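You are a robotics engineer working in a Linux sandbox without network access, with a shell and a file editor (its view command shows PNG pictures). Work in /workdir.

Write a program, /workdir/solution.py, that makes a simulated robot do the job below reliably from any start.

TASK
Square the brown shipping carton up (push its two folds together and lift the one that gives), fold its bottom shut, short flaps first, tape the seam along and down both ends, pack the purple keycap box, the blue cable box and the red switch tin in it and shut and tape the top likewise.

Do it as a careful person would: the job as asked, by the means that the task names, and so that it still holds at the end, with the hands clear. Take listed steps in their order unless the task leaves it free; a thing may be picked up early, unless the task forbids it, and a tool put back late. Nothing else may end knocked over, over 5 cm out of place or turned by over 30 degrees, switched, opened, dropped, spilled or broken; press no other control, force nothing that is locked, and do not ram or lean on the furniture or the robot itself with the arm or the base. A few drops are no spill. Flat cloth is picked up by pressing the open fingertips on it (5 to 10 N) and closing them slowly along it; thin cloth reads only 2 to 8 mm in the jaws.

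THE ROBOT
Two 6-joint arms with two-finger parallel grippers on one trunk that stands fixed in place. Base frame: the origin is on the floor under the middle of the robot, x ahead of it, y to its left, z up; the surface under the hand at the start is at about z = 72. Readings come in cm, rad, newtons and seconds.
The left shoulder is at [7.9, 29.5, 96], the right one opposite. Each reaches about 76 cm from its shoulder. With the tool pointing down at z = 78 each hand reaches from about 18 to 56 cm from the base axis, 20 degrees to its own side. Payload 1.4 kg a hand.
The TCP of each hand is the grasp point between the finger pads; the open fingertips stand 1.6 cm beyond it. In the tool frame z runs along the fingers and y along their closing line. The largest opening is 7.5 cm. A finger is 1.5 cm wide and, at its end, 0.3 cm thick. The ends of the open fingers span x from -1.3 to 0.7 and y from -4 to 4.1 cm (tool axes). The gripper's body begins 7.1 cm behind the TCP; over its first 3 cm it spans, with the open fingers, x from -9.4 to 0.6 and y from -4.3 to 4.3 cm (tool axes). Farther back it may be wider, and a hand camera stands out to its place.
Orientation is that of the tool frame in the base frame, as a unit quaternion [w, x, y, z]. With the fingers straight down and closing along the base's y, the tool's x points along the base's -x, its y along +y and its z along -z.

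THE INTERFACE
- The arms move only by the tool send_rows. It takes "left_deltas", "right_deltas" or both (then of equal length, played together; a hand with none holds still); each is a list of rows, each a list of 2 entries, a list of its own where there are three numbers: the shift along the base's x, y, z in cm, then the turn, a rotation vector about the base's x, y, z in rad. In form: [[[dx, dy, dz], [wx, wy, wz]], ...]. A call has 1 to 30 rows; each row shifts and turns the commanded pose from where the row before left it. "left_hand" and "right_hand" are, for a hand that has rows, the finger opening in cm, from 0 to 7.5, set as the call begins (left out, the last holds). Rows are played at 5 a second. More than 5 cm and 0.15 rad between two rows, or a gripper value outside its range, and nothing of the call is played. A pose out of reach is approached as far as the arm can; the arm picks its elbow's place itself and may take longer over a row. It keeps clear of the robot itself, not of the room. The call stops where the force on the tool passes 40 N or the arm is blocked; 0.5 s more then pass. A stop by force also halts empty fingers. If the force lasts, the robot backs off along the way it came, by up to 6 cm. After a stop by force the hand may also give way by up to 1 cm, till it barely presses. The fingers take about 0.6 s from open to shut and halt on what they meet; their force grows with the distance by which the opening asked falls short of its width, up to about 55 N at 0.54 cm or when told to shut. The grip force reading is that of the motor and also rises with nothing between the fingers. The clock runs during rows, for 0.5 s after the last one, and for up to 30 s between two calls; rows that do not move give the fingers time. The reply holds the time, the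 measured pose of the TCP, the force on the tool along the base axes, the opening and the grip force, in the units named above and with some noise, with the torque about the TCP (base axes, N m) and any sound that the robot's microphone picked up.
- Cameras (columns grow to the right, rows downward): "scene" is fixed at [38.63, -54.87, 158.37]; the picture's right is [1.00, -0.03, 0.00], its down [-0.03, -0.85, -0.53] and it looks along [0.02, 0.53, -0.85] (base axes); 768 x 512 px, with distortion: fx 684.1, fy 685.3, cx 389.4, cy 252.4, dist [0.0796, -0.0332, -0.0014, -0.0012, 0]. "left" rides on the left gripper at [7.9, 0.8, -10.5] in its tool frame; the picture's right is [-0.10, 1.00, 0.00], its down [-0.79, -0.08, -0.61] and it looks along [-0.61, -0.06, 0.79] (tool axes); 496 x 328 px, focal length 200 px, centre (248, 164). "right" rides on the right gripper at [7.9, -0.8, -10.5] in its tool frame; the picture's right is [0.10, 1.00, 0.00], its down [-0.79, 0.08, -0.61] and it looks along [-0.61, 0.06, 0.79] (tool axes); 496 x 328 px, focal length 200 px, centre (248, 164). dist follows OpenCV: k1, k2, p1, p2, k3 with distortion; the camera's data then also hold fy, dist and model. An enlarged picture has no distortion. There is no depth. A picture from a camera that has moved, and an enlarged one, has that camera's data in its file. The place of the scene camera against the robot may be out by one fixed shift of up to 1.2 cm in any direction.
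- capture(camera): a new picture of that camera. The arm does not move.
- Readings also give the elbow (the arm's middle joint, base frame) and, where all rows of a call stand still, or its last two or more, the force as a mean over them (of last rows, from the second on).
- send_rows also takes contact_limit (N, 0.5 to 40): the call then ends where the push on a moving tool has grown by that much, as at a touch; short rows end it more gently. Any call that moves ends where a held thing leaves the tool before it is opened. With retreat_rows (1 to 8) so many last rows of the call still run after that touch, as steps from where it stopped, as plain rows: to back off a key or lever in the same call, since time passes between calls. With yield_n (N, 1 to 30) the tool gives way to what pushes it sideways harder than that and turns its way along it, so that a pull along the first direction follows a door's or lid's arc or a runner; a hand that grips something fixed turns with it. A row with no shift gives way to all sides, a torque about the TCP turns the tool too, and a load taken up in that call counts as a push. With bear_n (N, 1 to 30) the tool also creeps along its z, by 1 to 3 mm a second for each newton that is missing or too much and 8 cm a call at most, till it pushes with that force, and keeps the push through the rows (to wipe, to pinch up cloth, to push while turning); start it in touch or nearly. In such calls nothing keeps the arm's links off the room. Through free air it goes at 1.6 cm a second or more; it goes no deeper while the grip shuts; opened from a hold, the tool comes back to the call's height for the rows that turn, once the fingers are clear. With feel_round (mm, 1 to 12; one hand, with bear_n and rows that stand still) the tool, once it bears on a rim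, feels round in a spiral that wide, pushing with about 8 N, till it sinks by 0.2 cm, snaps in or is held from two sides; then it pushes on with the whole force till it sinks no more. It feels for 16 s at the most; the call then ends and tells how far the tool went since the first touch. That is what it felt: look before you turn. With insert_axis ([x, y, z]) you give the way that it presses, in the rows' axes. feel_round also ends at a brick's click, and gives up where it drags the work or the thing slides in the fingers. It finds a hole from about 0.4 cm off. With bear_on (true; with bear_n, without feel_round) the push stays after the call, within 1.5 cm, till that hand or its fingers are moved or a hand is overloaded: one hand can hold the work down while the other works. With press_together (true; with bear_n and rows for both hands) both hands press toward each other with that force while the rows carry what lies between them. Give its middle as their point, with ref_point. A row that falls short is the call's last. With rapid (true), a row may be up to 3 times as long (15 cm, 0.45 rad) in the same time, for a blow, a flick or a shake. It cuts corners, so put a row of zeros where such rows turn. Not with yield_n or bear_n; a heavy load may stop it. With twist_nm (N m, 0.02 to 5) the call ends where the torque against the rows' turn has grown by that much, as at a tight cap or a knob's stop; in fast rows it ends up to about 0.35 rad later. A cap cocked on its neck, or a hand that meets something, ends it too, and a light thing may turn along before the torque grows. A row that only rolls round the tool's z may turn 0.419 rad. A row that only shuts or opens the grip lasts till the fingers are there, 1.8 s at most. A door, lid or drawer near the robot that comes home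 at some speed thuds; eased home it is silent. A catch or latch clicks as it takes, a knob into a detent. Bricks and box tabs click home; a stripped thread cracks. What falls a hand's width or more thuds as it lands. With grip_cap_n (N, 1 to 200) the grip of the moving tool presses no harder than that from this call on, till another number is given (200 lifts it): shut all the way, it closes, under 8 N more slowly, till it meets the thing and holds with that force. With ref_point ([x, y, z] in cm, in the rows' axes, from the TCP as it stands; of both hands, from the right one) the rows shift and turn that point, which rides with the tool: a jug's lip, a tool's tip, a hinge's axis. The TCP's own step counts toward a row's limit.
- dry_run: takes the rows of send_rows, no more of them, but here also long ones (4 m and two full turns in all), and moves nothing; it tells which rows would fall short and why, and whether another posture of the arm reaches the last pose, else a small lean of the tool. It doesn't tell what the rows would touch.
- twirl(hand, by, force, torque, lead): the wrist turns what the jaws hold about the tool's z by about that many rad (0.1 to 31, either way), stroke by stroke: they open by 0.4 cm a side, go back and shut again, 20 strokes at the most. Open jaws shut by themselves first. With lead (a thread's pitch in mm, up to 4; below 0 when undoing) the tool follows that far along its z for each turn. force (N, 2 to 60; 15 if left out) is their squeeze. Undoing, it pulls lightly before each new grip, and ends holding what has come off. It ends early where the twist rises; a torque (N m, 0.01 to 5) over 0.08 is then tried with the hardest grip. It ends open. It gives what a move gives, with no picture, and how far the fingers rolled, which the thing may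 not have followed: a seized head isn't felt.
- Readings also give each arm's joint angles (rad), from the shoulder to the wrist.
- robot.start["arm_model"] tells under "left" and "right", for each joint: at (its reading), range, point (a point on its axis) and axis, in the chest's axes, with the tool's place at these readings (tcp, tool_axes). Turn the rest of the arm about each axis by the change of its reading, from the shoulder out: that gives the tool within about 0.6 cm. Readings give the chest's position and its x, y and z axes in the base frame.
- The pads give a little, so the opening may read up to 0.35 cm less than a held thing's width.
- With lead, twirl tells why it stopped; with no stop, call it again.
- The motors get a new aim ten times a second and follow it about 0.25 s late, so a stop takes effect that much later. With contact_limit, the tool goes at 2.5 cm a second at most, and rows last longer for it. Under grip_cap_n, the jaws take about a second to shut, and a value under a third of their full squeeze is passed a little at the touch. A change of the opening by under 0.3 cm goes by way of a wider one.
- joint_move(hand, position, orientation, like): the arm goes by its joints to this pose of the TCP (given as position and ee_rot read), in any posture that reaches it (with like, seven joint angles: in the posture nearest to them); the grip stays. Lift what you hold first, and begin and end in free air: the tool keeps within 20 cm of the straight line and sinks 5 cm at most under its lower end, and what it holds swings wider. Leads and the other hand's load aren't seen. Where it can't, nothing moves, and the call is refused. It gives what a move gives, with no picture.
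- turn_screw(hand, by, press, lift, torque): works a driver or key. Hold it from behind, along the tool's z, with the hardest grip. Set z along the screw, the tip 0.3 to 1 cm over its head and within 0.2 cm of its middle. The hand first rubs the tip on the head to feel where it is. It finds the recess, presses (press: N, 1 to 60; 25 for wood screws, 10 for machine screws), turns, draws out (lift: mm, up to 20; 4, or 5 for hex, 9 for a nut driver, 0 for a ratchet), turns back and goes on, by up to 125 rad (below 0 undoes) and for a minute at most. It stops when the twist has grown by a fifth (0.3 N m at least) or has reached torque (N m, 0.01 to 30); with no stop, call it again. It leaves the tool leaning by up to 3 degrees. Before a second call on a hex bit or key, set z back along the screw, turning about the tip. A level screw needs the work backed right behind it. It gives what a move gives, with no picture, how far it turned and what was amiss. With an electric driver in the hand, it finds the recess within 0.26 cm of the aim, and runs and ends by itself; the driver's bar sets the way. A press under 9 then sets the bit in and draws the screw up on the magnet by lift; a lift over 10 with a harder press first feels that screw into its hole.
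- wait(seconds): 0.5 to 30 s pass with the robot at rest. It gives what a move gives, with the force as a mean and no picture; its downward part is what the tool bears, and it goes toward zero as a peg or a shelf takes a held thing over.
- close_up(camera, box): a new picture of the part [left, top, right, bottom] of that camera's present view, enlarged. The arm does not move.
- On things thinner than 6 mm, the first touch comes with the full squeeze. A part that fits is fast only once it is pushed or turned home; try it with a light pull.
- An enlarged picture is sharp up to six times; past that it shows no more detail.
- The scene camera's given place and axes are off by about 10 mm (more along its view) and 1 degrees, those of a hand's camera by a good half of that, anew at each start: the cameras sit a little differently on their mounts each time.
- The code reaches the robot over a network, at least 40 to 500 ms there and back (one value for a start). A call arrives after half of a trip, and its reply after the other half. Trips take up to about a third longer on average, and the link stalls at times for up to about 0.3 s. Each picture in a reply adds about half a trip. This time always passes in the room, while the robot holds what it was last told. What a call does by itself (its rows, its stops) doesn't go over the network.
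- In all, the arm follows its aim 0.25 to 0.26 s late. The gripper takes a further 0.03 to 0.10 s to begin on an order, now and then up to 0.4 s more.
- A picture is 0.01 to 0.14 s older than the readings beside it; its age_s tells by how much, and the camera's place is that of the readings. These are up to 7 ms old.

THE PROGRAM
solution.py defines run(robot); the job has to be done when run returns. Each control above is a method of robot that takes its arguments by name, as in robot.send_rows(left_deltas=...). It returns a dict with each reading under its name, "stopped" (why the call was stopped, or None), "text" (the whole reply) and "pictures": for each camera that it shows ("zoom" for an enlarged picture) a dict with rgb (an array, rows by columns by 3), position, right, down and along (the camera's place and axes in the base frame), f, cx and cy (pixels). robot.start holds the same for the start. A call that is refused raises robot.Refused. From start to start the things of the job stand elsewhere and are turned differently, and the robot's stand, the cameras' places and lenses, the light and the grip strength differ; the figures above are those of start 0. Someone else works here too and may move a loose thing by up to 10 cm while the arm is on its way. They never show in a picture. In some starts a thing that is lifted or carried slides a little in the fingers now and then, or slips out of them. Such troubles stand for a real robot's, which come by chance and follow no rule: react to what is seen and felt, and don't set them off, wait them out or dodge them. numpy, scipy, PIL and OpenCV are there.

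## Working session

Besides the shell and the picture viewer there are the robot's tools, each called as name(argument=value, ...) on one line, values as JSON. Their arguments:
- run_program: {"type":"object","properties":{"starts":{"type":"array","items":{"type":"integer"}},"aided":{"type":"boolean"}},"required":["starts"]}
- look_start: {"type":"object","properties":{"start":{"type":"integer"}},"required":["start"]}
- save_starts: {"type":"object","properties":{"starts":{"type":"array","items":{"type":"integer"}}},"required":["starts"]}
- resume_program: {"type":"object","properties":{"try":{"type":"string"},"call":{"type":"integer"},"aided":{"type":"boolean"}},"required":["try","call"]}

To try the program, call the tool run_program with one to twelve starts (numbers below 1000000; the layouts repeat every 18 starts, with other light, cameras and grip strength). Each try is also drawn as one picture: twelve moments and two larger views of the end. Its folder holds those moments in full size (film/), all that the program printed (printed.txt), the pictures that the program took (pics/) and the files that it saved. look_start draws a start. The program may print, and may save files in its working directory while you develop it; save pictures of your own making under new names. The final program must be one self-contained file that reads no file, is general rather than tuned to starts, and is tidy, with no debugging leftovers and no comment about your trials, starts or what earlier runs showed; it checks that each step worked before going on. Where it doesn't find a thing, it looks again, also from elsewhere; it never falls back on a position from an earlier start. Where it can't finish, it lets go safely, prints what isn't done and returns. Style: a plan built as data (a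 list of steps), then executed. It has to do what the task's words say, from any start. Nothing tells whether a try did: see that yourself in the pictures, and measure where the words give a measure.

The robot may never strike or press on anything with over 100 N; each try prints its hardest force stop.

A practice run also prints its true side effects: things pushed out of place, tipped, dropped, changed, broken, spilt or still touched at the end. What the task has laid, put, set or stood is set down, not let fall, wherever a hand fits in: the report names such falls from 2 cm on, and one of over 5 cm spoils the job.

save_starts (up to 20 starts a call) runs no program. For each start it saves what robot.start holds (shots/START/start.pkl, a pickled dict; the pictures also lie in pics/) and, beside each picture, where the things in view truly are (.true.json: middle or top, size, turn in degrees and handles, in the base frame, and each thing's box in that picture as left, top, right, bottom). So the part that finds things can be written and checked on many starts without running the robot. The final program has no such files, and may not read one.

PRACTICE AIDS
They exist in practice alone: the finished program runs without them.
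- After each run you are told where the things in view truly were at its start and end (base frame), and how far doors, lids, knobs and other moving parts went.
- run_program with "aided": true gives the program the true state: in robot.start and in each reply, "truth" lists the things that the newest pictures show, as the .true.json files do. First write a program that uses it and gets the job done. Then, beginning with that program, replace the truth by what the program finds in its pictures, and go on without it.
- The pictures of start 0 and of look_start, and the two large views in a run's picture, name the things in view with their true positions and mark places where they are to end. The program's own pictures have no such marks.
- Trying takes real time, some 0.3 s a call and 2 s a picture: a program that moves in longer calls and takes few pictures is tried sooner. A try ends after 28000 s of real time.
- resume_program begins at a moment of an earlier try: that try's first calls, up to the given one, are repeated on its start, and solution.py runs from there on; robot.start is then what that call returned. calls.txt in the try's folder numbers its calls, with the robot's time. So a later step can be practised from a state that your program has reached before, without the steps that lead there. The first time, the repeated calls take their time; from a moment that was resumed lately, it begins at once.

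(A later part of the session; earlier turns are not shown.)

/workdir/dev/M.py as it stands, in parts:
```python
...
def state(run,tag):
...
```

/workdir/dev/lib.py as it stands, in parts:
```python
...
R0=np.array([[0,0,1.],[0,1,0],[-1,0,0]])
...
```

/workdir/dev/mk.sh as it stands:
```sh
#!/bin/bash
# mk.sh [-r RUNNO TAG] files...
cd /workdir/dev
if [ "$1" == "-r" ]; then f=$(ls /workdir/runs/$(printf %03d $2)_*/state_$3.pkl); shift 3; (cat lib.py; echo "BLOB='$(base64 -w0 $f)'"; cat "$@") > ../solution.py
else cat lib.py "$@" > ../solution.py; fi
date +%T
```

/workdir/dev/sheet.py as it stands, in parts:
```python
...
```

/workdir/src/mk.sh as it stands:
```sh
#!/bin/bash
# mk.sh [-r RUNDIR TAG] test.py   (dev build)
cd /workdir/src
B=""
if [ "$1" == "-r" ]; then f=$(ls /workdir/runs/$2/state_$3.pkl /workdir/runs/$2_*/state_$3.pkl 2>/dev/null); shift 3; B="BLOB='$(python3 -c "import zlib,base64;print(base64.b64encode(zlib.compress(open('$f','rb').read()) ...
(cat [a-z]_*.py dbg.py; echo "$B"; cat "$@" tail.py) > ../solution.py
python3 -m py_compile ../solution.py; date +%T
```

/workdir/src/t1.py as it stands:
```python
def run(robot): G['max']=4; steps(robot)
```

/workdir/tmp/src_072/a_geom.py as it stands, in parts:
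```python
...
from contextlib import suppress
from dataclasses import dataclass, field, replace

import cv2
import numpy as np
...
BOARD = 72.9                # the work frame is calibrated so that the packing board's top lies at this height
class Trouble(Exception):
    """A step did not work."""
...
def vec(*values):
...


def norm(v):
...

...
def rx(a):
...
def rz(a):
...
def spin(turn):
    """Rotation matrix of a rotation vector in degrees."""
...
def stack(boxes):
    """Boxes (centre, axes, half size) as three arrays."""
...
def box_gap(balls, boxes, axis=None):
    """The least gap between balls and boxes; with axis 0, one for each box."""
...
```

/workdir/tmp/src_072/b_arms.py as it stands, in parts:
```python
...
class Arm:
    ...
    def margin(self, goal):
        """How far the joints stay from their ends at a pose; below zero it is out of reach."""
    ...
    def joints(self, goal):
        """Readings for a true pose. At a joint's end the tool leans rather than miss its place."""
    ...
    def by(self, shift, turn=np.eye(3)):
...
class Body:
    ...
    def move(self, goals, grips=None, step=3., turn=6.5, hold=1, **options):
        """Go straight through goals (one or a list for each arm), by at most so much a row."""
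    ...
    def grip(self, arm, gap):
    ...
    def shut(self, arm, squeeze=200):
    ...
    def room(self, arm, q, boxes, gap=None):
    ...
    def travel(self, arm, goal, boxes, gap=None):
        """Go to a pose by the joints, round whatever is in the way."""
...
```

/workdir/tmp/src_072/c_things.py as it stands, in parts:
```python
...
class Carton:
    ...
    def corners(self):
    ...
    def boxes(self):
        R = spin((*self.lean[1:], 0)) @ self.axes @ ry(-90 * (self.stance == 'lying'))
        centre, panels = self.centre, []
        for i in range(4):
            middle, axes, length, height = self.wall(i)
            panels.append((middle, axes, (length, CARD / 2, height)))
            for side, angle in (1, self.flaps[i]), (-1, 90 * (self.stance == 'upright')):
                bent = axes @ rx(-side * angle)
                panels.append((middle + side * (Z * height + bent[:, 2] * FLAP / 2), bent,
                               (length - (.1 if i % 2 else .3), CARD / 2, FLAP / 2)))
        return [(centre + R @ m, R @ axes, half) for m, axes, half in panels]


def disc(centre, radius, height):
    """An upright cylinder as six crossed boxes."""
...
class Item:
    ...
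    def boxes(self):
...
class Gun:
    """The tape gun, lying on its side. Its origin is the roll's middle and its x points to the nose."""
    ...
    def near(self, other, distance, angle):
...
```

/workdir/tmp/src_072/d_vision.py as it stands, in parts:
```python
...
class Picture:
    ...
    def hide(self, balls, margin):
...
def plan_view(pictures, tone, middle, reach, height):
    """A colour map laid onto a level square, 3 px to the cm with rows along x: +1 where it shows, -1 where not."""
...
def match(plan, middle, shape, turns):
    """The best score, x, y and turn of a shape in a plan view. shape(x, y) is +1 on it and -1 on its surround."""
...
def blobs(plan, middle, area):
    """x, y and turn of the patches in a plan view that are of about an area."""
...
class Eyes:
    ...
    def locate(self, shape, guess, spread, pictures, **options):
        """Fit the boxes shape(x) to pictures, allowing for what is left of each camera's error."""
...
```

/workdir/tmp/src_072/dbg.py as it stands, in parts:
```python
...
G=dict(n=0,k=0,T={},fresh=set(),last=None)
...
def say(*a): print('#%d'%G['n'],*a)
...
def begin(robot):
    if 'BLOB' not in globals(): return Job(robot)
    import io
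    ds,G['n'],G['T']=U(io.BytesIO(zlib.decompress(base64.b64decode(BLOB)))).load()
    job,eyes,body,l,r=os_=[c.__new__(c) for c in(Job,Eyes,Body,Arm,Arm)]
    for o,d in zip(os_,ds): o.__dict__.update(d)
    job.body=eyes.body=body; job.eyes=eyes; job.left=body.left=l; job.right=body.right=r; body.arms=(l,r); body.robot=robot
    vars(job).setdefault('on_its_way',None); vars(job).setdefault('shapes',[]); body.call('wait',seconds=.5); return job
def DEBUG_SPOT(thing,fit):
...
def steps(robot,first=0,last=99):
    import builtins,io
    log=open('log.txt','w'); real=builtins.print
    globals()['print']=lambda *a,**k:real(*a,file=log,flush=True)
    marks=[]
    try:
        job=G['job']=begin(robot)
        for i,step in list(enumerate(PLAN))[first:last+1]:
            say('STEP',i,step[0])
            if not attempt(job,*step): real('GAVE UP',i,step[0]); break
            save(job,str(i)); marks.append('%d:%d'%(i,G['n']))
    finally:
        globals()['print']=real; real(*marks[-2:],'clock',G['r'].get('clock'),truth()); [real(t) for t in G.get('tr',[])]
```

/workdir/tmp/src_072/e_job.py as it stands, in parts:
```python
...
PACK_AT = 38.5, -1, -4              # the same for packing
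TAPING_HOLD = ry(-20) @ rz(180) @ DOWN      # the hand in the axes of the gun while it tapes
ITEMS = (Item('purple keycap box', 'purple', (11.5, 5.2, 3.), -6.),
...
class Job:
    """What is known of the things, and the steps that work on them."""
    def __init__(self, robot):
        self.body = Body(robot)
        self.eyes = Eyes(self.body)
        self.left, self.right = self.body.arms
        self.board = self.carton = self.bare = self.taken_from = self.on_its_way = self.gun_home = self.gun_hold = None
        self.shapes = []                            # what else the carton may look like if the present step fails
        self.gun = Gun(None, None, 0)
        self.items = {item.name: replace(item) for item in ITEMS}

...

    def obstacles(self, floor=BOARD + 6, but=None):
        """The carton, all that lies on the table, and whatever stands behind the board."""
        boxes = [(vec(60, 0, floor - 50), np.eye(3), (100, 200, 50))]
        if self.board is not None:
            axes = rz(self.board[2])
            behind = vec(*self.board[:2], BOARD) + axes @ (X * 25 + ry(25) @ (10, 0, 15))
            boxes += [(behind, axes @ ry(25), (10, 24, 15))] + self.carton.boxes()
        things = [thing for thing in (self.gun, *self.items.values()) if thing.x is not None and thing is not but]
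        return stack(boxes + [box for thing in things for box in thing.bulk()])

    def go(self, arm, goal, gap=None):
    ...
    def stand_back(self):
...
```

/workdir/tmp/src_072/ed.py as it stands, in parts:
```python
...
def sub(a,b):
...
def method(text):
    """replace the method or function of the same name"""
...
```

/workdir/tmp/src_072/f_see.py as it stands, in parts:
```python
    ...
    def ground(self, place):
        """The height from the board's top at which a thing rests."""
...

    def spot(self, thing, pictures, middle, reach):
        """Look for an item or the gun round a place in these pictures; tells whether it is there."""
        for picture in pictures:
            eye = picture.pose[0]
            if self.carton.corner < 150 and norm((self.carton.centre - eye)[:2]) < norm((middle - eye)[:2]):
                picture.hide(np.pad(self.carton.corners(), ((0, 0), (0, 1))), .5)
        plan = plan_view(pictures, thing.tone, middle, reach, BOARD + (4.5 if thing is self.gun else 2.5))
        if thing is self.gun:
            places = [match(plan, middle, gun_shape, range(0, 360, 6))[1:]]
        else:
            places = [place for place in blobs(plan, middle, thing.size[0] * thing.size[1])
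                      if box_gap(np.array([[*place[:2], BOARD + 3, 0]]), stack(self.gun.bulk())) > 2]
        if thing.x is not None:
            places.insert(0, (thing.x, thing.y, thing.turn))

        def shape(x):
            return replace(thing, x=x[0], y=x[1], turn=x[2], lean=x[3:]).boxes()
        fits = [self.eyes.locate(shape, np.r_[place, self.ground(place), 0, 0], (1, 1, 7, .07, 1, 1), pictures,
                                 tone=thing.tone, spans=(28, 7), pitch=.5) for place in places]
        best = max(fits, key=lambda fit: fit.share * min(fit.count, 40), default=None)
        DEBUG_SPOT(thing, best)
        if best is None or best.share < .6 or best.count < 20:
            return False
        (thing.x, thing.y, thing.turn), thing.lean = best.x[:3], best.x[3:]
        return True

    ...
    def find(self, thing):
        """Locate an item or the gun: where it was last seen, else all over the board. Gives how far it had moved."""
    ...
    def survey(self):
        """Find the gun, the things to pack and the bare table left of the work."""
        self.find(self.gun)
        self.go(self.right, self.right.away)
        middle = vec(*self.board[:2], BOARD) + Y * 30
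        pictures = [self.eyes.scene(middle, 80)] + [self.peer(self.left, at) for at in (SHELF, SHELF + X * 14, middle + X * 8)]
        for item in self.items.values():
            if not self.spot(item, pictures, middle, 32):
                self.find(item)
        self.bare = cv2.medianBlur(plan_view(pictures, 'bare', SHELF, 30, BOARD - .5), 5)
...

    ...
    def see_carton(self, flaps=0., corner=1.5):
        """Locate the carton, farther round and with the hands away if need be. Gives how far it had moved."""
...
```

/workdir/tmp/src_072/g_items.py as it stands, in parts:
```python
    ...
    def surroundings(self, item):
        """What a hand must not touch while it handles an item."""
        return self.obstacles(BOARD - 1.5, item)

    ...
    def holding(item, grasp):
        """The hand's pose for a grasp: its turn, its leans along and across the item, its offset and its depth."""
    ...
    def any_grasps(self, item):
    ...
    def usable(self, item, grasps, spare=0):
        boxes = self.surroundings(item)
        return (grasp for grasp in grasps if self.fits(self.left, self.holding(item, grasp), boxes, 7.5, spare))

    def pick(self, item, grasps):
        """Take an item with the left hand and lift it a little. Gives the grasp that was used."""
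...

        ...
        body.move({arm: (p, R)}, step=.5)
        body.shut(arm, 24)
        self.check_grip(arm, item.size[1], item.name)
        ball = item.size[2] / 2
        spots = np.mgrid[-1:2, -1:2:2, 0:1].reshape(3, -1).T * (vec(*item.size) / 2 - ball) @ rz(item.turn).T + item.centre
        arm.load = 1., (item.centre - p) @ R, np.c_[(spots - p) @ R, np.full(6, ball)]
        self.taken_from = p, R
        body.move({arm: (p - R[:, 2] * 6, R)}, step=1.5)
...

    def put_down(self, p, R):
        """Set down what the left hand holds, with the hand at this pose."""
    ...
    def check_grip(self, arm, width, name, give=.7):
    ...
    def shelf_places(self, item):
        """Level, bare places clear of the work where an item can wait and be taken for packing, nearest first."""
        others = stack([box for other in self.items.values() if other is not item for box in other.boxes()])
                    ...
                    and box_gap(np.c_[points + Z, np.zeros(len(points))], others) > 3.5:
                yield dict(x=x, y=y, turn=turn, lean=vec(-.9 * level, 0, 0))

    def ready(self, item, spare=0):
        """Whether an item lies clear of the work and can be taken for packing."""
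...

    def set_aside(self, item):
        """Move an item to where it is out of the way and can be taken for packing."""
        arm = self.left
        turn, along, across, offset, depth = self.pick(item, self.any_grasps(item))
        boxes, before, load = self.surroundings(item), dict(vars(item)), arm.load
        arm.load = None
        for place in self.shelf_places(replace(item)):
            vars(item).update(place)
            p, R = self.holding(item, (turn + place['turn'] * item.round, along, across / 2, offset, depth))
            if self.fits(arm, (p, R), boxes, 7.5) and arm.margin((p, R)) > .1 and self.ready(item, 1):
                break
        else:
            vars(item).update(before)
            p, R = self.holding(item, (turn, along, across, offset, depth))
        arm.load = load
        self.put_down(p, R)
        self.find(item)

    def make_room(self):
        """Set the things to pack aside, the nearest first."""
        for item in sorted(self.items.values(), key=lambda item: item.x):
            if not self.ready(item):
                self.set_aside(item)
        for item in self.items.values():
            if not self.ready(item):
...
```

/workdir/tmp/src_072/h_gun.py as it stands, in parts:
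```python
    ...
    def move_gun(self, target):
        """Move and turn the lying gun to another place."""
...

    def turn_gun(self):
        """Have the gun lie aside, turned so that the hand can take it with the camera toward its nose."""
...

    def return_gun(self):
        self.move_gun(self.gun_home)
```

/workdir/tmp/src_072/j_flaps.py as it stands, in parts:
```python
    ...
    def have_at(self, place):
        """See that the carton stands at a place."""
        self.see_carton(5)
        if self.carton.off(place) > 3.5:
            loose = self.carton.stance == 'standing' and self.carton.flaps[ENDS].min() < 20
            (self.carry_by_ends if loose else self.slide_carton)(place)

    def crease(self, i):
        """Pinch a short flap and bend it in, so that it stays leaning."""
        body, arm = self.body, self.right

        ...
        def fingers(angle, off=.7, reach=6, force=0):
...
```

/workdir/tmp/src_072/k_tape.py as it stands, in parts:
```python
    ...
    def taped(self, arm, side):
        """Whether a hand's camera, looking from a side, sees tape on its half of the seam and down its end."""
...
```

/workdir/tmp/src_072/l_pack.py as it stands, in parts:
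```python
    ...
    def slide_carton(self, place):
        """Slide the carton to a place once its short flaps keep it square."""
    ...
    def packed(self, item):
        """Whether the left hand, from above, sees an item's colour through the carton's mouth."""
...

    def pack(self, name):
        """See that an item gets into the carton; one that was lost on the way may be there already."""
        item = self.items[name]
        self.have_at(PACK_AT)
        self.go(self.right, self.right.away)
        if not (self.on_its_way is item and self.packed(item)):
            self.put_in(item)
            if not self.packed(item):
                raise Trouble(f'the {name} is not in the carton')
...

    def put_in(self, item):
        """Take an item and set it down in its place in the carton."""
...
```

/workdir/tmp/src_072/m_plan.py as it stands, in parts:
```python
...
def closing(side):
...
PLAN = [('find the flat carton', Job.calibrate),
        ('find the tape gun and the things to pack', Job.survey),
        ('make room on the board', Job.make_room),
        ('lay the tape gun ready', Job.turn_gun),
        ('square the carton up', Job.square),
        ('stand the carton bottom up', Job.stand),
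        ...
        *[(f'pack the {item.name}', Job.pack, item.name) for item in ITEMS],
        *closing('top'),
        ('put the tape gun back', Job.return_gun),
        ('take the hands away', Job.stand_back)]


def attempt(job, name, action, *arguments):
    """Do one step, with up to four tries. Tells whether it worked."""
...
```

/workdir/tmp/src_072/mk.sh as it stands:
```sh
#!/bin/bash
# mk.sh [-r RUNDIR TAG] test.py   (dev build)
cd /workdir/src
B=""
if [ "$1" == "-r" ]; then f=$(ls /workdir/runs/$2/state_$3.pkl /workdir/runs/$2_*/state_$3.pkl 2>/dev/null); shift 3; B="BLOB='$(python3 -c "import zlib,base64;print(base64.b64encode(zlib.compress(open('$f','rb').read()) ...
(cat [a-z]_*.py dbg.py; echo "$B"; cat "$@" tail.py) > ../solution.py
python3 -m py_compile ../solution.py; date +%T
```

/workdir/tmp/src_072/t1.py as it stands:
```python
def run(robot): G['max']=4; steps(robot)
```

```bash
cd /workdir/src; cat > /tmp/e.py <<'E'
from ed import *
sub('''        R = spin((*self.lean[1:], 0))
        if self.round:
            return [(c, R @ axes, half) for c, axes, half in disc(self.centre, self.size[0] / 2, self.size[2])]
        return [(self.centre, R @ rz(self.turn), vec(*self.size) / 2)]

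    bulk = boxes
''','''        R, (length, width, height) = spin((*self.lean[1:], 0)), self.size
        if length not in (width, height):
            return [(self.centre, R @ rz(self.turn), vec(*self.size) / 2)]
        R = R if self.round else R @ rz(self.turn) @ rx(90)
        return [(c, R @ axes, half) for c, axes, half in disc(self.centre, length / 2, min(width, height))]

    bulk = boxes

    def tipped(self):
        """The same item, fallen over on its other side."""
        return replace(self, size=(self.size[0], self.size[2], self.size[1]))
''')
sub("def obstacles(self, floor=BOARD + 6, but=None):","def obstacles(self, floor=BOARD + 6, but=''):")
sub("thing.x is not None and thing is not but]","thing.x is not None and thing.name != but]")
sub("self.obstacles(BOARD - 1.5, item)","self.obstacles(BOARD - 1.5, item.name)")
method('''
    def spot(self, thing, pictures, middle, reach):
        """Look for an item or the gun round a place in these pictures; tells whether it is there."""
        for picture in pictures:
            eye = picture.pose[0]
            if self.carton.corner < 150 and norm((self.carton.centre - eye)[:2]) < norm((middle - eye)[:2]):
                picture.hide(np.pad(self.carton.corners(), ((0, 0), (0, 1))), .5)
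        plan = plan_view(pictures, thing.tone, middle, reach, BOARD + (4.5 if thing is self.gun else 2.5))
        places = [] if thing.x is None else [(thing.x, thing.y, thing.turn)]
        if thing is self.gun:
            places.append(match(plan, middle, gun_shape, range(0, 360, 6))[1:])
        else:
            places += [place for place in blobs(plan, middle, thing.size[0] * thing.size[1])
                       if box_gap(np.array([[*place[:2], BOARD + 3, 0]]), stack(self.gun.bulk())) > 2]
        seen, share = self.fit_thing(thing, places, pictures)
        if thing.name in self.handled and share < .85:
            other, better = self.fit_thing(thing.tipped(), places, pictures)
            say('tipped?', thing.name, thing.size, '%.2f %.2f' % (share, better))
            if better > share + .1:
                seen, share = other, better
        if share >= .6:
            vars(thing).update(vars(seen))
        return share >= .6
''')
sub('''    def spot(self, thing,''','''    def fit_thing(self, thing, places, pictures):
        """An item or the gun as it best fits pictures near any of these places, and the share of its edges that show."""
        def placed(x):
            return replace(thing, x=x[0], y=x[1], turn=x[2], lean=x[3:])
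        if thing is not self.gun and thing.size[0] == thing.size[2]:
            places = [(x, y, turn + more) for x, y, turn in places for more in range(0, 180, 30)]
        fits = [self.eyes.locate(lambda x: placed(x).boxes(), np.r_[place, self.ground(place), 0, 0], (1, 1, 7, .07, 1, 1),
                                 pictures, tone=thing.tone, spans=(28, 7), pitch=.5) for place in places]
        best = max(fits, key=lambda fit: fit.share * min(fit.count, 40), default=None)
        DEBUG_SPOT(thing, best)
        return (placed(best.x), best.share) if best and best.count >= 20 else (thing, 0)

    def spot(self, thing,''')
sub('''        self.gun = Gun(None, None, 0)
''','''        self.handled = set()                        # names of the items that have been in a hand and may have fallen over
        self.gun = Gun(None, None, 0)
''')
method('''
    def fits(self, arm, pose, boxes, spare=0):
        """Whether the open hand can be at a pose, and come to it from above or along its fingers."""
        p, R = pose
        return (all(arm.margin((p + Z * up, R)) > .02 + spare / 8 for up in (0, 3))
                and all(self.body.room(arm, arm.joints((p + shift, R)), boxes, 7.5) > .4 + spare / 2
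                        for shift in (0, Z * 3, Z * 6, R[:, 2] * -7)))
''')
sub("self.holding(item, grasp), boxes, 7.5, spare))","self.holding(item, grasp), boxes, spare))")
sub('''        body.shut(arm, 24)
        self.check_grip(arm, item.size[1], item.name)
        ball = item.size[2] / 2
        spots = np.mgrid[-1:2, -1:2:2, 0:1].reshape(3, -1).T * (vec(*item.size) / 2 - ball) @ rz(item.turn).T + item.centre
        arm.load = 1., (item.centre - p) @ R, np.c_[(spots - p) @ R, np.full(6, ball)]
''','''        self.handled.add(item.name)
        body.shut(arm, 24)
        self.check_grip(arm, item.size[1], item.name)
        ball = min(item.size) / 2
        spots = np.mgrid[-1:2, -1:2:2, -1:2:2].reshape(3, -1).T * (vec(*item.size) / 2 - ball) @ rz(item.turn).T + item.centre
        arm.load = 1., (item.centre - p) @ R, np.c_[(spots - p) @ R, np.full(12, ball)]
''')
sub('''        """Level, bare places clear of the work where an item can wait and be taken for packing, nearest first."""''',
'''        """An item as it would lie at each level, bare place clear of the work, the nearest first."""''')
sub("yield dict(x=x, y=y, turn=turn, lean=vec(-.9 * level, 0, 0))","yield replace(item, x=x, y=y, turn=turn, lean=vec(-.9 * level, 0, 0))")
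method('''
    def set_aside(self, item):
        """Move an item to where it is out of the way and can be taken for packing."""
        arm = self.left
        turn, along, across, offset, depth = self.pick(item, self.any_grasps(item))
        boxes, load, arm.load = self.surroundings(item), arm.load, None
        for there in self.shelf_places(item):
            pose = self.holding(there, (turn + there.turn * item.round, along, across / 2, offset, depth))
            if arm.margin(pose) > .1 and self.fits(arm, pose, boxes) and self.ready(there, 1):
                break
        else:
            there, pose = item, self.taken_from
        arm.load = load
        self.put_down(*pose)
        vars(item).update(vars(there))
        self.find(item)
''')
sub('''        self.have_at(PACK_AT)
        self.go(self.right, self.right.away)
        if not (self.on_its_way is item and self.packed(item)):
            self.put_in(item)
''','''        self.see_carton(5)
        self.go(self.right, self.right.away)
        if not (self.on_its_way is item and self.packed(item)):
            self.free(item)
            self.have_at(PACK_AT)
            self.go(self.right, self.right.away)
            self.put_in(item)
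''')
sub('''        if not self.ready(item):
            self.set_aside(item)
        depth =''','''        depth =''')
sub('''    def pack(self, name):''','''    def free(self, item):
        """See that an item can be taken for packing; where it lies too near the carton, slide that away first."""
        carton = self.carton

        def helps(place):
            way = [replace(carton, x=x, y=y, turn=turn) for x, y, turn in np.linspace(carton.place, place, 6)]
            gaps = [box_gap(np.array([[*item.centre, 0]]), stack(there.boxes())) for there in way]
            self.carton = way[-1]
            within_reach = any(self.usable(item, self.any_grasps(item), .5))
            self.carton = carton
            return within_reach and min(gaps[1:]) > min(gaps[0], 7)
        if not self.ready(item):
            self.find(item)
            if not any(self.usable(item, self.any_grasps(item))):
                place = next(filter(helps, OUT_OF_THE_WAY), None)
                if place is None:
                    raise Trouble(f'no way to take the {item.name}')
                self.slide_carton(place)
                self.go(self.right, self.right.away)
            self.set_aside(item)

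    def pack(self, name):''')
sub('''TAPING_HOLD = ''','''OUT_OF_THE_WAY = (43, -8, 0), (42, -16, 10), (46, -2, 0), (36, -12, 0), (35, 5, 0)      # the same to get at an item beside it
TAPING_HOLD = ''')
method('''
    def return_gun(self):
        if self.gun_home and not self.gun.near(self.gun_home, 3, 12):
            self.move_gun(self.gun_home)
''')
sub('''        *closing('top'),
        ('put the tape gun back', Job.return_gun),
        ('take the hands away', Job.stand_back)]
''','''        *closing('top')]
TIDYING = [('put the tape gun back', Job.return_gun),
           ('take the hands away', Job.stand_back)]
''')
method('''
def run(robot):
    job = Job(robot)
    undone = list(dropwhile(lambda step: attempt(job, *step), PLAN))
    undone += [step for step in TIDYING if not attempt(job, *step)]
    print('Not done: ' + '; '.join(name for name, *_ in undone) if undone else 'The carton is packed and taped.')
''')
sub("from dataclasses import dataclass, field, replace\n","from dataclasses import dataclass, field, replace\nfrom itertools import dropwhile\n")
sub("list(enumerate(PLAN))[first","list(enumerate(PLAN+TIDYING))[first")
sub("vars(job).setdefault('on_its_way',None);","vars(job).setdefault('on_its_way',None); vars(job).setdefault('handled',set());")
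E
PYTHONPATH=.:$PYTHONPATH python3 /tmp/e.py; cat tail.py; grep -n "class Fit" -A10 d_vision.py; ./mk.sh t1.py; ls ../runs/0[56]*/state_1.pkl ../runs/07*/state_1.pkl | wc -l; ls ../dev
```

```text
_run=run
def run(robot):
    import traceback
    try: _run(robot)
    except Exception as e:
        print('FAIL #%d'%G['n'],repr(e),[(f.name,f.lineno) for f in traceback.extract_tb(e.__traceback__)[1:]],truth())
        if robot: keep('fail',*[robot.capture(camera=c)['pictures'][c]['rgb'] for c in('scene','left','right')])
152:class Fit:
153-    x: np.ndarray
154-    spread: np.ndarray
155-    share: float = 0.                               # of the outline's points that lie on edges
156-    count: int = 0
157-
158-
159-def fit_edges(model, guess, spread, pictures, tone='card', spans=(40, 14, 7), pitch=1., start=None):
160-    """Fit a model's outline to the pictures' edges.
161-
162-    model(x) gives boxes, the board's rim and the cameras' poses; x is guess + spread @ (unit normal numbers).
10:39:23
43
M.py
cal0.py
cal1.py
camu.py
e1.py
e10.py
e11.py
e12.py
e13.py
e14.py
e15.py
e2.py
e3.py
e4.py
e5.py
e6.py
e7.py
e8.py
e9.py
kin0.py
lib.py
mk.sh
p.py
s1.py
s2.py
sheet.py
t.py
t2.py
tp.py
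vis.py
```

```bash
cd /workdir/src; cat > /tmp/e.py <<'E'
from ed import *
sub('''        self.find(self.gun)
        if not self.gun.near(ready, 4.5, 16):
            self.move_gun(ready)
''','''        self.have_gun_at(ready, 4.5, 16)
''')
sub('''    def turn_gun(self):''','''    def have_gun_at(self, target, distance, angle):
        self.find(self.gun)
        if not self.gun.near(target, distance, angle):
            self.move_gun(target)

    def turn_gun(self):''')
method('''
    def return_gun(self):
        if self.gun_home:
            self.have_gun_at(self.gun_home, 3, 12)
''')
sub('''        if not self.ready(item):
            self.find(item)
            if not any''','''        if self.on_its_way is item:
            self.find(item)
        if not self.ready(item):
            if not any''')
E
PYTHONPATH=.:$PYTHONPATH python3 /tmp/e.py; ./mk.sh t1.py; cat > /workdir/dev/room.py <<'E'
import sys; sys.path.insert(0,'/workdir/dev')
from M import *
import time
from multiprocessing import Pool
def one(f):
    run=f.split('/')[-2]
    try: job=state(run,'1')
    except Exception as e: return run+' old'
    job.handled=set()
    for a in job.body.arms:
        if getattr(a,'rest',None) is None: return run+' old'
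        a.q=a.rest
    out=[]; T=[0]
    def pick(item,grasps):
        g=next(job.usable(item,grasps,.5),None) or next(job.usable(item,grasps),None)
        if g is None: raise Trouble('no way '+item.tone+str(item.centre))
        job.taken_from=job.holding(item,g); T[0]=time.process_time(); return g
    def put(p,R): T.append(time.process_time()-T[0])
    job.pick=pick; job.put_down=put; job.find=lambda it:out.append('%s(%d,%d)'%(it.tone[0],it.x,it.y)); job.stand_back=lambda:0
    for k in range(3):
        try: job.make_room(); break
        except Trouble as e: out.append('!!'+str(e))
    return run+' '+' '.join(out)+' %.1fs'%max(T[1:],default=0)
fs=sorted(glob.glob('/workdir/runs/0[567]*/state_1.pkl'))
with Pool(4) as p:
    for r in p.map(one,fs):
        if 'old' not in r: print(r)
E
cd /workdir; OMP_NUM_THREADS=1 python3 dev/room.py
```

```text
10:39:34
058_start19 p(26,30) b(52,32) 0.0s
058_start20 p(52,26) r(52,35) b(48,44) 0.1s
058_start22 b(52,35) p(28,29) r(42,30) 0.1s
058_start23 p(52,23) b(52,32) r(34,23) 0.1s
058_start24 p(26,30) b(52,23) r(52,32) 0.0s
058_start26 p(26,26) b(52,24) r(42,23) 0.1s
058_start33 b(26,39) p(52,41) r(42,38) 0.1s
059_start19 p(26,30) b(52,32) 0.0s
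059_start20 p(52,26) r(52,35) b(48,44) 0.1s
059_start23 p(52,23) b(52,32) r(34,23) 0.1s
059_start27 p(52,29) r(52,41) b(28,32) 0.1s
059_start30 p(50,42) r(26,33) 0.1s
059_start33 b(26,39) p(52,41) r(42,38) 0.1s
062_start36 p(26,36) b(52,33) r(52,42) 0.0s
062_start37 p(26,30) b(52,33) 0.0s
062_start39 p(52,23) b(30,24) r(52,32) 0.1s
062_start40 b(52,35) p(26,27) r(42,30) 0.1s
062_start41 p(52,23) b(52,32) r(34,23) 0.1s
062_start42 p(26,30) b(52,23) r(52,32) 0.0s
062_start43 r(52,23) p(28,26) b(42,24) 0.1s
062_start44 p(52,23) b(28,24) r(44,32) 0.1s
062_start46 p(52,38) r(30,29) 0.1s
062_start47 r(52,32) p(52,41) b(46,23) 0.0s
066_start38 p(52,26) r(52,35) b(50,44) 0.0s
066_start45 p(28,33) r(52,26) b(52,35) 0.0s
066_start48 p(26,36) r(52,41) 0.0s
066_start49 r(28,23) p(52,26) b(50,41) 0.0s
066_start50 p(52,23) b(52,32) r(28,23) 0.1s
066_start51 b(26,39) p(52,41) r(42,36) 0.1s
066_start52 p(28,26) b(52,24) r(52,36) 0.0s
066_start53 p(52,30) b(26,30) r(52,39) 0.0s
066_start57 p(52,23) b(52,32) r(30,23) 0.1s
066_start61 r(26,23) p(52,23) b(40,24) 0.1s
066_start62 p(26,26) b(52,24) r(42,23) 0.1s
066_start64 p(52,38) r(30,29) 0.1s
073_start104 p(52,23) b(52,32) r(26,29) 0.1s
```

```bash
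cd /workdir/src; cat > sab.py <<'E'
def topple(job,item):
    arm,body=job.left,job.body
    job.pick(item,job.any_grasps(item)); p0,R0=job.taken_from
    c=item.centre; best=None
    for yaw in range(0,360,15):
      for s in (1,-1):
        for a in ([item.turn] if not item.round else range(0,180,30)):
          T=rz(yaw)@rz(a)@rx(s*(62 if item.round else 78))@rz(-a)
          for up in (2,3,4):
            pose=c+Z*up+T@(p0-c),T@R0
            e=min(arm.margin(pose)*10,1.2)
            if e>0: e=min(e,body.room(arm,arm.joints(pose),job.obstacles(BOARD,item.name),7.5))-up/5
            else: e-=9
            if best is None or e>best[0]: best=e,pose
    say('topple',item.name,best[0])
    if best[0]<-.7: job.put_down(p0,R0); return
    p,R=best[1]
    body.travel(arm,(p+Z*6,R),job.obstacles(BOARD+3.5)); body.move({arm:(p,R)},step=1.5); arm.load=None
    body.grip(arm,7.5); body.move({arm:(p-R[:,2]*6+Z*1,R)},step=1); body.move({arm:arm.by(Z*8)}); job.stand_back()
    job.find(item); say('now',item,G['T'].get(item.name))
E
cat > t2.py <<'E'
def sabotage(job):
    for item in job.items.values():
        if item.name not in job.handled and item.tone!='purple': topple(job,item)
def run(robot):
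    PLAN.insert(2,('sabotage',sabotage))
    G['max']=5; steps(robot,0,3)
E
./mk.sh sab.py t2.py
```

```text
10:39:49
```

run_program(starts=[104,200,201], aided=true)

```text
start 104: the program ran to its end; ended at 258 s after 146 calls; force stops 0; side effects: none; picture: runs/074_start104/film.png
truly, at the start (base frame, cm): purple keycap box middle [35.2, 11.8, 74.4], turned 154.0 degrees; brown shipping carton inside top [31.4, -10.9, 80.7], turned -99.0 degrees; blue cable box middle [49.5, 12.6, 74.7], turned 4.0 degrees; red switch tin middle [54.0, -3.8, 75.0], turned 119.0 degrees; folded purple t-shirt middle [29.5, 49.9, 75.1], turned -89.0 degrees; folded purple t-shirt middle [29.2, 50.2, 73.0], turned -91.0 degrees; brown shipping carton back wall middle [33.1, -26.4, 74.0], turned to 178.0 degrees (shut 90.0, open 0.0); packing board middle [37.9, -24.3, 72.4], turned -92.0 degrees; brown shipping carton back bottom flap middle [24.6, -25.0, 74.0], turned to 0.0 degrees (shut 90.0, open 0.0); brown shipping carton right wall middle [32.6, -29.4, 73.3], turned to 2.0 degrees (shut 90.0, open 0.0); brown shipping carton back top flap middle [41.6, -27.8, 74.0], turned to 0.0 degrees (shut 90.0, open 0.0); brown shipping carton left wall middle [36.0, -8.6, 73.7], turned to 2.0 degrees (shut 90.0, open 0.0); brown shipping carton front bottom flap middle [27.0, -10.2, 73.1], turned to 0.0 degrees (shut 90.0, open 0.0); brown shipping carton right bottom flap middle [24.5, -28.0, 73.3], turned to -0.0 degrees (shut 90.0, open 0.0); brown shipping carton front top flap middle [44.0, -13.0, 73.1], turned to 0.0 degrees (shut 90.0, open 0.0); brown shipping carton right top flap middle [40.7, -30.7, 73.3], turned to -0.0 degrees (shut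 90.0, open 0.0)
truly, at the end (base frame, cm): purple keycap box middle [51.6, 22.7, 73.5], turned -179.0 degrees; brown shipping carton inside top [31.4, -10.9, 80.7], turned -99.0 degrees; blue cable box middle [51.2, 31.7, 73.8], turned 1.0 degrees; red switch tin middle [25.4, 22.6, 74.6], turned -88.0 degrees; folded blue shorts middle [28.5, -97.0, 74.3], turned -89.0 degrees; folded blue shorts middle [27.0, -96.8, 72.7], turned -91.0 degrees; red tape gun middle [35.4, -53.0, 75.8], turned 3.0 degrees; yellow tray middle [52.2, -75.5, 73.5], turned -90.0 degrees; folded purple t-shirt middle [29.5, 49.9, 75.1], turned -89.0 degrees; folded purple t-shirt middle [29.2, 50.2, 73.0], turned -91.0 degrees; blue shorts middle [52.1, -97.3, 73.9], its own corners (two of the hem, then the upper outer ends) [[50.3, -96.2, 72.2], [59.0, -108.5, 73.1], [62.6, -92.4, 73.6], [61.2, -98.2, 72.1]], the middle of its top edge [60.8, -96.2, 72.9], 31% lying open
truly, parts that move: brown shipping carton back wall turns from 90 (shut) to 0 (open) degrees: 178 at the start, 178 to 178 on the way, 178 at the end; brown shipping carton back bottom flap turns from 90 (shut) to 0 (open) degrees: 0 at the start, 0 to 0 on the way, 0 at the end; brown shipping carton right wall turns from 90 (shut) to 0 (open) degrees: 2 at the start, 2 to 2 on the way, 2 at the end; brown shipping carton back top flap turns from 90 (shut) to 0 (open) degrees: 0 at the start, 0 to 0 on the way, 0 at the end; brown shipping carton left wall turns from 90 (shut) to 0 (open) degrees: 2 at the start, 2 to 2 on the way, 2 at the end; brown shipping carton front bottom flap turns from 90 (shut) to 0 (open) degrees: 0 at the start, 0 to 0 on the way, 0 at the end; brown shipping carton right bottom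 flap turns from 90 (shut) to 0 (open) degrees: -0 at the start, -0 to -0 on the way, -0 at the end; brown shipping carton front top flap turns from 90 (shut) to 0 (open) degrees: 0 at the start, 0 to 0 on the way, 0 at the end
2:85 3:146 clock 258.2 T?? [ 34.3 -19.   73.5] -9 t0 w178? b 0? 0? 0? 0? t 0? 0? 0? 0?

start 200: the program ran to its end; ended at 441 s after 187 calls; force stops 0; side effects: none; picture: runs/074_start200/film.png
truly, at the start (base frame, cm): brown shipping carton middle [45.0, -8.3, 73.1], turned -93.0 degrees; purple keycap box middle [39.6, 21.6, 74.4], turned -46.0 degrees; brown shipping carton inside top [40.8, -8.1, 80.7], turned -93.0 degrees; blue cable box middle [66.3, 14.8, 74.7], turned -93.0 degrees; red switch tin middle [58.4, 8.2, 75.0], turned -68.0 degrees; brown shipping carton back bottom flap middle [35.6, -22.8, 74.0], turned to 0.0 degrees (shut 90.0, open 0.0); brown shipping carton front bottom flap middle [36.4, -7.8, 73.1], turned to 0.0 degrees (shut 90.0, open 0.0); brown shipping carton left bottom flap middle [36.9, -4.9, 73.7], turned to 0.0 degrees (shut 90.0, open 0.0); brown shipping carton back wall middle [44.3, -23.2, 74.0], turned to 178.0 degrees (shut 90.0, open 0.0); brown shipping carton left wall middle [45.1, -5.2, 73.7], turned to 2.0 degrees (shut 90.0, open 0.0); packing board middle [47.6, -15.9, 72.4], turned -93.0 degrees; brown shipping carton left top flap middle [53.4, -5.6, 73.7], turned to 0.0 degrees (shut 90.0, open 0.0); brown shipping carton back top flap middle [52.9, -23.6, 74.0], turned to 0.0 degrees (shut 90.0, open 0.0); brown shipping carton front top flap middle [53.6, -8.7, 73.1], turned to 0.0 degrees (shut 90.0, open 0.0); red tape gun middle [44.6, -44.6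, 75.8], turned 2.0 degrees
truly, at the end (base frame, cm): brown shipping carton middle [45.0, -8.3, 73.1], turned -93.0 degrees; purple keycap box middle [52.2, 25.5, 73.5], turned 0.0 degrees; brown shipping carton inside top [40.8, -8.1, 80.7], turned -93.0 degrees; blue cable box middle [73.6, 10.9, 74.4], turned 58.0 degrees; red switch tin middle [52.2, 35.3, 74.6], turned -89.0 degrees; red tape gun middle [44.6, -44.6, 75.8], turned 2.0 degrees
truly, parts that move: brown shipping carton back bottom flap turns from 90 (shut) to 0 (open) degrees: 0 at the start, 0 to 0 on the way, 0 at the end; brown shipping carton front bottom flap turns from 90 (shut) to 0 (open) degrees: 0 at the start, 0 to 0 on the way, 0 at the end; brown shipping carton left bottom flap turns from 90 (shut) to 0 (open) degrees: 0 at the start, 0 to 0 on the way, 0 at the end; brown shipping carton back wall turns from 90 (shut) to 0 (open) degrees: 178 at the start, 178 to 178 on the way, 178 at the end; brown shipping carton left wall turns from 90 (shut) to 0 (open) degrees: 2 at the start, 2 to 2 on the way, 2 at the end; brown shipping carton left top flap turns from 90 (shut) to 0 (open) degrees: 0 at the start, 0 to 0 on the way, 0 at the end; brown shipping carton back top flap turns from 90 (shut) to 0 (open) degrees: 0 at the start, 0 to 0 on the way, 0 at the end; brown shipping carton front top flap turns from 90 (shut) to 0 (open) degrees: 0 at the start, 0 to 0 on the way, 0 at the end
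GAVE UP 3 make room on the board
1:48 2:86 clock 440.9 T? [ 44.6 -15.8  73.5] -3 t0 w178? b 0? 0? 0? 0? t 0? 0? 0? 0?
#135 the blue cable box is not in the hand [('make_room', 1326), ('set_aside', 1309), ('pick', 1262)]
#151 no way to take the blue cable box [('make_room', 1326), ('set_aside', 1309), ('pick', 1255)]
#164 no way to take the blue cable box [('make_room', 1326), ('set_aside', 1309), ('pick', 1255)]
#176 no way to take the blue cable box [('make_room', 1326), ('set_aside', 1309), ('pick', 1255)]

start 201: the program ran to its end; ended at 272 s after 145 calls; force stops 0; side effects: none; picture: runs/074_start201/film.png
truly, at the start (base frame, cm): purple keycap box middle [36.8, 5.3, 74.4], turned 102.0 degrees; brown shipping carton inside top [42.8, -19.1, 80.7], turned -87.0 degrees; blue cable box middle [47.7, -1.8, 74.7], turned -39.0 degrees; red switch tin middle [61.6, 2.9, 75.0], turned 13.0 degrees; brown shipping carton left bottom flap middle [38.6, -16.3, 73.7], turned to 0.0 degrees (shut 90.0, open 0.0); brown shipping carton front bottom flap middle [38.4, -19.4, 73.1], turned to 0.0 degrees (shut 90.0, open 0.0); brown shipping carton back bottom flap middle [39.2, -34.3, 74.0], turned to 0.0 degrees (shut 90.0, open 0.0); brown shipping carton left wall middle [46.9, -15.9, 73.7], turned to 2.0 degrees (shut 90.0, open 0.0); packing board middle [48.0, -25.4, 72.4], turned -91.0 degrees; brown shipping carton right bottom flap middle [39.8, -37.3, 73.3], turned to -0.0 degrees (shut 90.0, open 0.0); brown shipping carton back wall middle [47.8, -33.9, 74.0], turned to 178.0 degrees (shut 90.0, open 0.0); brown shipping carton right wall middle [48.0, -36.9, 73.3], turned to 2.0 degrees (shut 90.0, open 0.0); brown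 shipping carton left top flap middle [55.1, -15.5, 73.7], turned to 0.0 degrees (shut 90.0, open 0.0); brown shipping carton front top flap middle [55.7, -18.4, 73.1], turned to 0.0 degrees (shut 90.0, open 0.0); brown shipping carton back top flap middle [56.4, -33.4, 74.0], turned to 0.0 degrees (shut 90.0, open 0.0); brown shipping carton right top flap middle [56.2, -36.4, 73.3], turned to -0.0 degrees (shut 90.0, open 0.0)
truly, at the end (base frame, cm): purple keycap box middle [52.4, 23.2, 73.5], turned -179.0 degrees; brown shipping carton inside top [42.8, -19.1, 80.7], turned -87.0 degrees; blue cable box middle [30.3, 24.3, 73.8], turned 90.0 degrees; red switch tin middle [52.5, 33.1, 74.6], turned -91.0 degrees; folded purple t-shirt middle [39.5, 44.9, 75.1], turned -89.0 degrees; red tape gun middle [46.0, -54.2, 75.8], turned 4.0 degrees; folded purple t-shirt middle [39.2, 45.2, 73.0], turned -91.0 degrees; brown shipping carton right bottom flap middle [39.8, -37.3, 73.3], turned to -0.0 degrees (shut 90.0, open 0.0); brown shipping carton back bottom flap middle [39.2, -34.3, 74.0], turned to 0.0 degrees (shut 90.0, open 0.0); brown shipping carton right wall middle [48.0, -36.9, 73.3], turned to 2.0 degrees (shut 90.0, open 0.0)
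truly, parts that move: brown shipping carton left bottom flap turns from 90 (shut) to 0 (open) degrees: 0 at the start, 0 to 0 on the way, 0 at the end; brown shipping carton front bottom flap turns from 90 (shut) to 0 (open) degrees: 0 at the start, 0 to 0 on the way, 0 at the end; brown shipping carton back bottom flap turns from 90 (shut) to 0 (open) degrees: 0 at the start, 0 to 0 on the way, 0 at the end; brown shipping carton left wall turns from 90 (shut) to 0 (open) degrees: 2 at the start, 2 to 2 on the way, 2 at the end; brown shipping carton right bottom flap turns from 90 (shut) to 0 (open) degrees: -0 at the start, -0 to -0 on the way, -0 at the end; brown shipping carton back wall turns from 90 (shut) to 0 (open) degrees: 178 at the start, 178 to 178 on the way, 178 at the end; brown shipping carton right wall turns from 90 (shut) to 0 (open) degrees: 2 at the start, 2 to 2 on the way, 2 at the end; brown shipping carton left top flap turns from 90 (shut) to 0 (open) degrees: 0 at the start, 0 to 0 on the way, 0 at the end
2:86 3:145 clock 272.0 T?? [ 47.4 -26.4  73.5] 3 t0 w178? b 0 0 0? 0? t 0? 0? 0? 0?
```

```bash
cd /workdir; for s in 104 200 201; do echo == $s; grep -v "STEP\|SAVED\| see \| cal \|Could not" runs/074_start$s/log.txt | sed 's/np.float64//g; s/T?.*//; s/\(\.[0-9][0-9]\)[0-9]*/\1/g' | cut -c1-210; done; ls runs/074_start200/*.jpg | xargs -n1 basename | tr '\n' ' '
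```

```text
== 104
#59 topple blue cable box 0.20
#66 now Item(name='blue cable box', tone='blue', size=(9.0, 5.0, 3.6), slot=6.0, x=(50.59), y=(7.74), turn=(13.90), lean=array([-0. , -0.2,  0. ])) {'name': 'blue cable box', 'centre': [49.9, 8.4, 74.7], 'size'
#78 topple red switch tin 0.79
#85 spot red  [56.1 -7.7 26.6 -0.  -0.1 -0.4] 0.49 28 [56.0, -7.6, 75.5] -61.0
#85 tipped? red switch tin (5.2, 5.2, 4.2) 0.49 1.00
#85 now Item(name='red switch tin', tone='red', size=(5.2, 4.2, 5.2), slot=0.0, x=(56.21), y=(-8.41), turn=(116.59), lean=array([-0. ,  0.6, -1.1])) {'name': 'red switch tin', 'centre': [56.0, -7.6, 75.5], 'siz
#104 spot purp [ 52.5  21.4 179.8  -1.   -0.3  -1.2] 0.53 70 [51.6, 22.7, 73.5] -179.0
#104 tipped? purple keycap box (11.5, 5.2, 3.0) 0.80 0.53
#142 spot red  [26.1 22.4 90.6 -1.  -0.7  0.3] 0.49 64 [25.4, 22.6, 74.6] -88.0
#142 spot red  [25.4 22.  90.  -0.9  0.1  0.4] 0.37 41 [25.4, 22.6, 74.6] -88.0
#142 tipped? red switch tin (5.2, 4.2, 5.2) 0.49 0.37
== 200
#60 topple blue cable box 0.6
#68 now Item(name='blue cable box', tone='blue', size=(9.0, 5.0, 3.6), slot=6.0, x=(69.03), y=(12.45), turn=(57.09), lean=array([-0. ,  0.1,  0.4])) {'name': 'blue cable box', 'centre': [69.2, 12.5, 74.7], 'siz
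#79 topple red switch tin 0.79
#86 spot red  [60.4  7.9 81.9 -0.  -0.2  0.2] 0.45 26 [59.7, 8.2, 75.5] -8.0
#86 tipped? red switch tin (5.2, 5.2, 4.2) 0.45 1.00
#86 now Item(name='red switch tin', tone='red', size=(5.2, 4.2, 5.2), slot=0.0, x=(59.52), y=(8.27), turn=(169.04), lean=array([-0. , -1. , -0.1])) {'name': 'red switch tin', 'centre': [59.7, 8.2, 75.5], 'size'
#124 spot red  [50.9 33.6 93.2 -1.  -0.1 -0.5] 0.47 40 [52.2, 35.3, 74.6] -89.0
#124 tipped? red switch tin (5.2, 4.2, 5.2) 0.83 0.47
  [134] stopped in row 1 (left hand): the held thing left the tool; the commanded pose is now the measured one
#135 TROUBLE #135 the blue cable box is not in the hand [('make_room', 1326), ('set_aside', 1309), ('pick', 1262)] 
#151 TROUBLE #151 no way to take the blue cable box [('make_room', 1326), ('set_aside', 1309), ('pick', 1255)] T [ 44.6 -15.8  73.5] -3 t0 w178 b 0? 0? 0 0 t 0? 0 0 0
#164 TROUBLE #164 no way to take the blue cable box [('make_room', 1326), ('set_aside', 1309), ('pick', 1255)] 
#176 TROUBLE #176 no way to take the blue cable box [('make_room', 1326), ('set_aside', 1309), ('pick', 1255)] 
== 201
#60 topple blue cable box 0.27
#67 now Item(name='blue cable box', tone='blue', size=(9.0, 5.0, 3.6), slot=6.0, x=(48.06), y=(-5.23), turn=(19.16), lean=array([-0. , -2. ,  0.6])) {'name': 'blue cable box', 'centre': [48.1, -5.5, 75.1], 'siz
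#79 topple red switch tin 0.79
#86 spot red  [64.2  3.8 90.  -0.  -0.  -0.7] 0.44 22 [64.4, 3.5, 75.5] 171.0
#86 spot red  [ 64.3   3.2 173.   -0.    0.1   0.2] 0.66 39 [64.4, 3.5, 75.5] 171.0
#86 tipped? red switch tin (5.2, 5.2, 4.2) 0.44 0.66
#86 now Item(name='red switch tin', tone='red', size=(5.2, 4.2, 5.2), slot=0.0, x=(64.30), y=(3.21), turn=(172.99), lean=array([-0. ,  0.1,  0.2])) {'name': 'red switch tin', 'centre': [64.4, 3.5, 75.5], 'size'
#127 spot red  [ 65.    3.9 173.   -0.1  -1.    0.4] 0.41 40 [64.4, 3.5, 75.5] 171.0
#127 tipped? red switch tin (5.2, 4.2, 5.2) 0.84 0.41
#131 spot red  [ 66.1   3.4 171.7  -0.1   0.1   0.7] 0.57 51 [64.4, 3.5, 75.5] 171.0
#131 tipped? red switch tin (5.2, 4.2, 5.2) 0.81 0.57
v001_survey.jpg v002_survey.jpg v003_survey.jpg v004_survey.jpg v005_red .jpg v006_red .jpg v007_red .jpg v008_fail135.jpg v009_fail135.jpg v010_fail135.jpg v011_c148.jpg v012_c148.jpg v013_c148.jpg v014_c148.jpg v015_fail151.jpg v016_fail151.jpg v017_fail151.jpg v018_c164.jpg v019_c164.jpg v020_c164.jpg v021_c164.jpg v022_fail164.jpg v023_fail164.jpg v024_fail164.jpg v025_c176.jpg v026_c176.jpg v027_c176.jpg v028_c176.jpg v029_fail176.jpg v030_fail176.jpg v031_fail176.jpg v032_c187.jpg v033_c187.jpg v034_c187.jpg v035_c187.jpg 
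```

```bash
cd /workdir; ls runs/074_start200/pics/*.png | xargs -n1 basename | sed -n 62,80p | tr '\n' ' '; sed -n 122,136p runs/074_start200/calls.txt | tr '\n' ';'; cat > /tmp/a.py <<'E'
import sys; sys.path.insert(0,'/workdir/dev')
from M import *
job=state('074_start200','2')
it=job.items['blue cable box']; del job.items['red switch tin']
for a in job.body.arms: a.q=a.rest
print(list(job.usable(it,job.any_grasps(it),.5))[:4], list(job.usable(it,job.any_grasps(it)))[:4], job.board)
E
python3 /tmp/a.py; python3 dev/sheet.py 074_start200 3 500 'v008*' 'v009*' 'v015*'
```

```text
189_right.png 194_zoom.png 198_left.png 201_zoom.png 202_left.png 203_right.png 207_zoom.png 211_left.png 214_zoom.png 215_left.png 216_right.png 219_zoom.png 223_left.png 122 291.0 s send_rows;123 291.4 s close_up;124 292.1 s capture;125 296.1 s send_rows;126 296.6 s close_up;127 297.3 s capture;128 299.2 s send_rows;129 299.6 s close_up;130 300.2 s capture;131 301.8 s send_rows;132 303.1 s send_rows;133 305.5 s send_rows;134 310.6 s send_rows;135 312.7 s send_rows;136 313.2 s close_up;[(180, 0, 32, 0, 2.2), (180, 10, 32, 0, 2.2)] [(180, 0, 32, 0, 2.2), (0, -10, -32, 0, 2.2), (180, -10, 32, 0, 2.2), (180, 10, 32, 0, 2.2)] [ 47.5 -16.1  -2.6]
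/workdir/runs/074_start200 3
```

View /workdir/tmp/s.png

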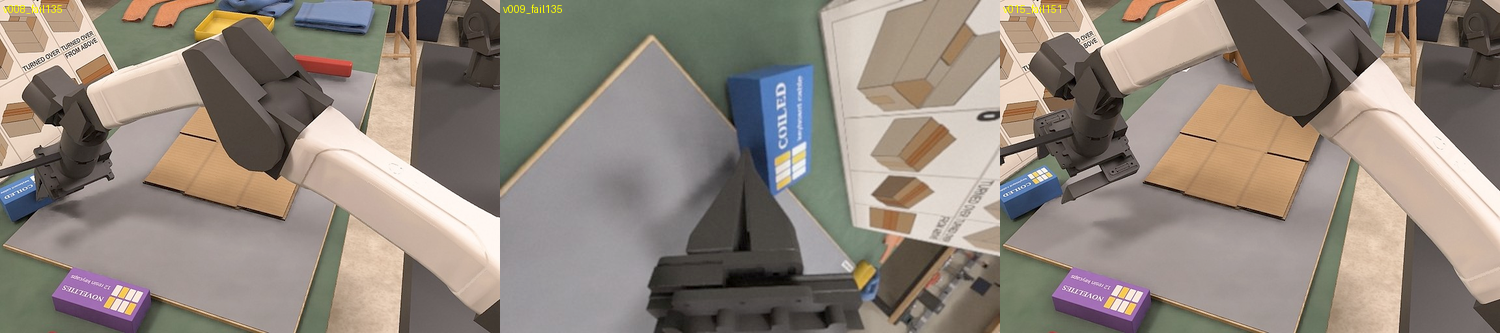

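```bash
cd /workdir; sed -e "s/job.taken_from=job.holding(item,g);/job.taken_from=job.holding(item,g); out.append('%s%s(%d,%d)'%(item.tone[0],g[1:3],item.x,item.y)) if g[2] or abs(g[1])>25 else 0;/" -e "s/job.find=lambda it:out.append([^;]*;/job.find=lambda it:0;/" dev/room.py > /tmp/a.py; OMP_NUM_THREADS=1 python3 /tmp/a.py | grep "(" 
```

```text
058_start20 r(-30, 0)(58,8) b(0, -24)(65,14) 0.0s
059_start20 r(-30, 0)(58,8) b(0, -24)(65,14) 0.0s
062_start39 r(-30, 0)(61,2) 0.0s
062_start43 b(30, 0)(58,3) 0.1s
066_start38 r(-30, 0)(58,8) b(0, -24)(65,14) 0.0s
066_start49 b(0, -24)(58,3) 0.0s
066_start50 r(-30, 0)(53,-3) 0.1s
066_start57 r(-40, 0)(61,3) 0.0s
066_start61 b(30, 0)(57,3) 0.1s
073_start104 r(-30, 0)(54,-4) 0.1s
074_start104 r(-30, 0)(54,-4) 0.1s
074_start200 r(-30, 0)(58,8) b(0, -24)(65,14) 0.0s
074_start201 r(-30, 0)(61,2) 0.0s
```

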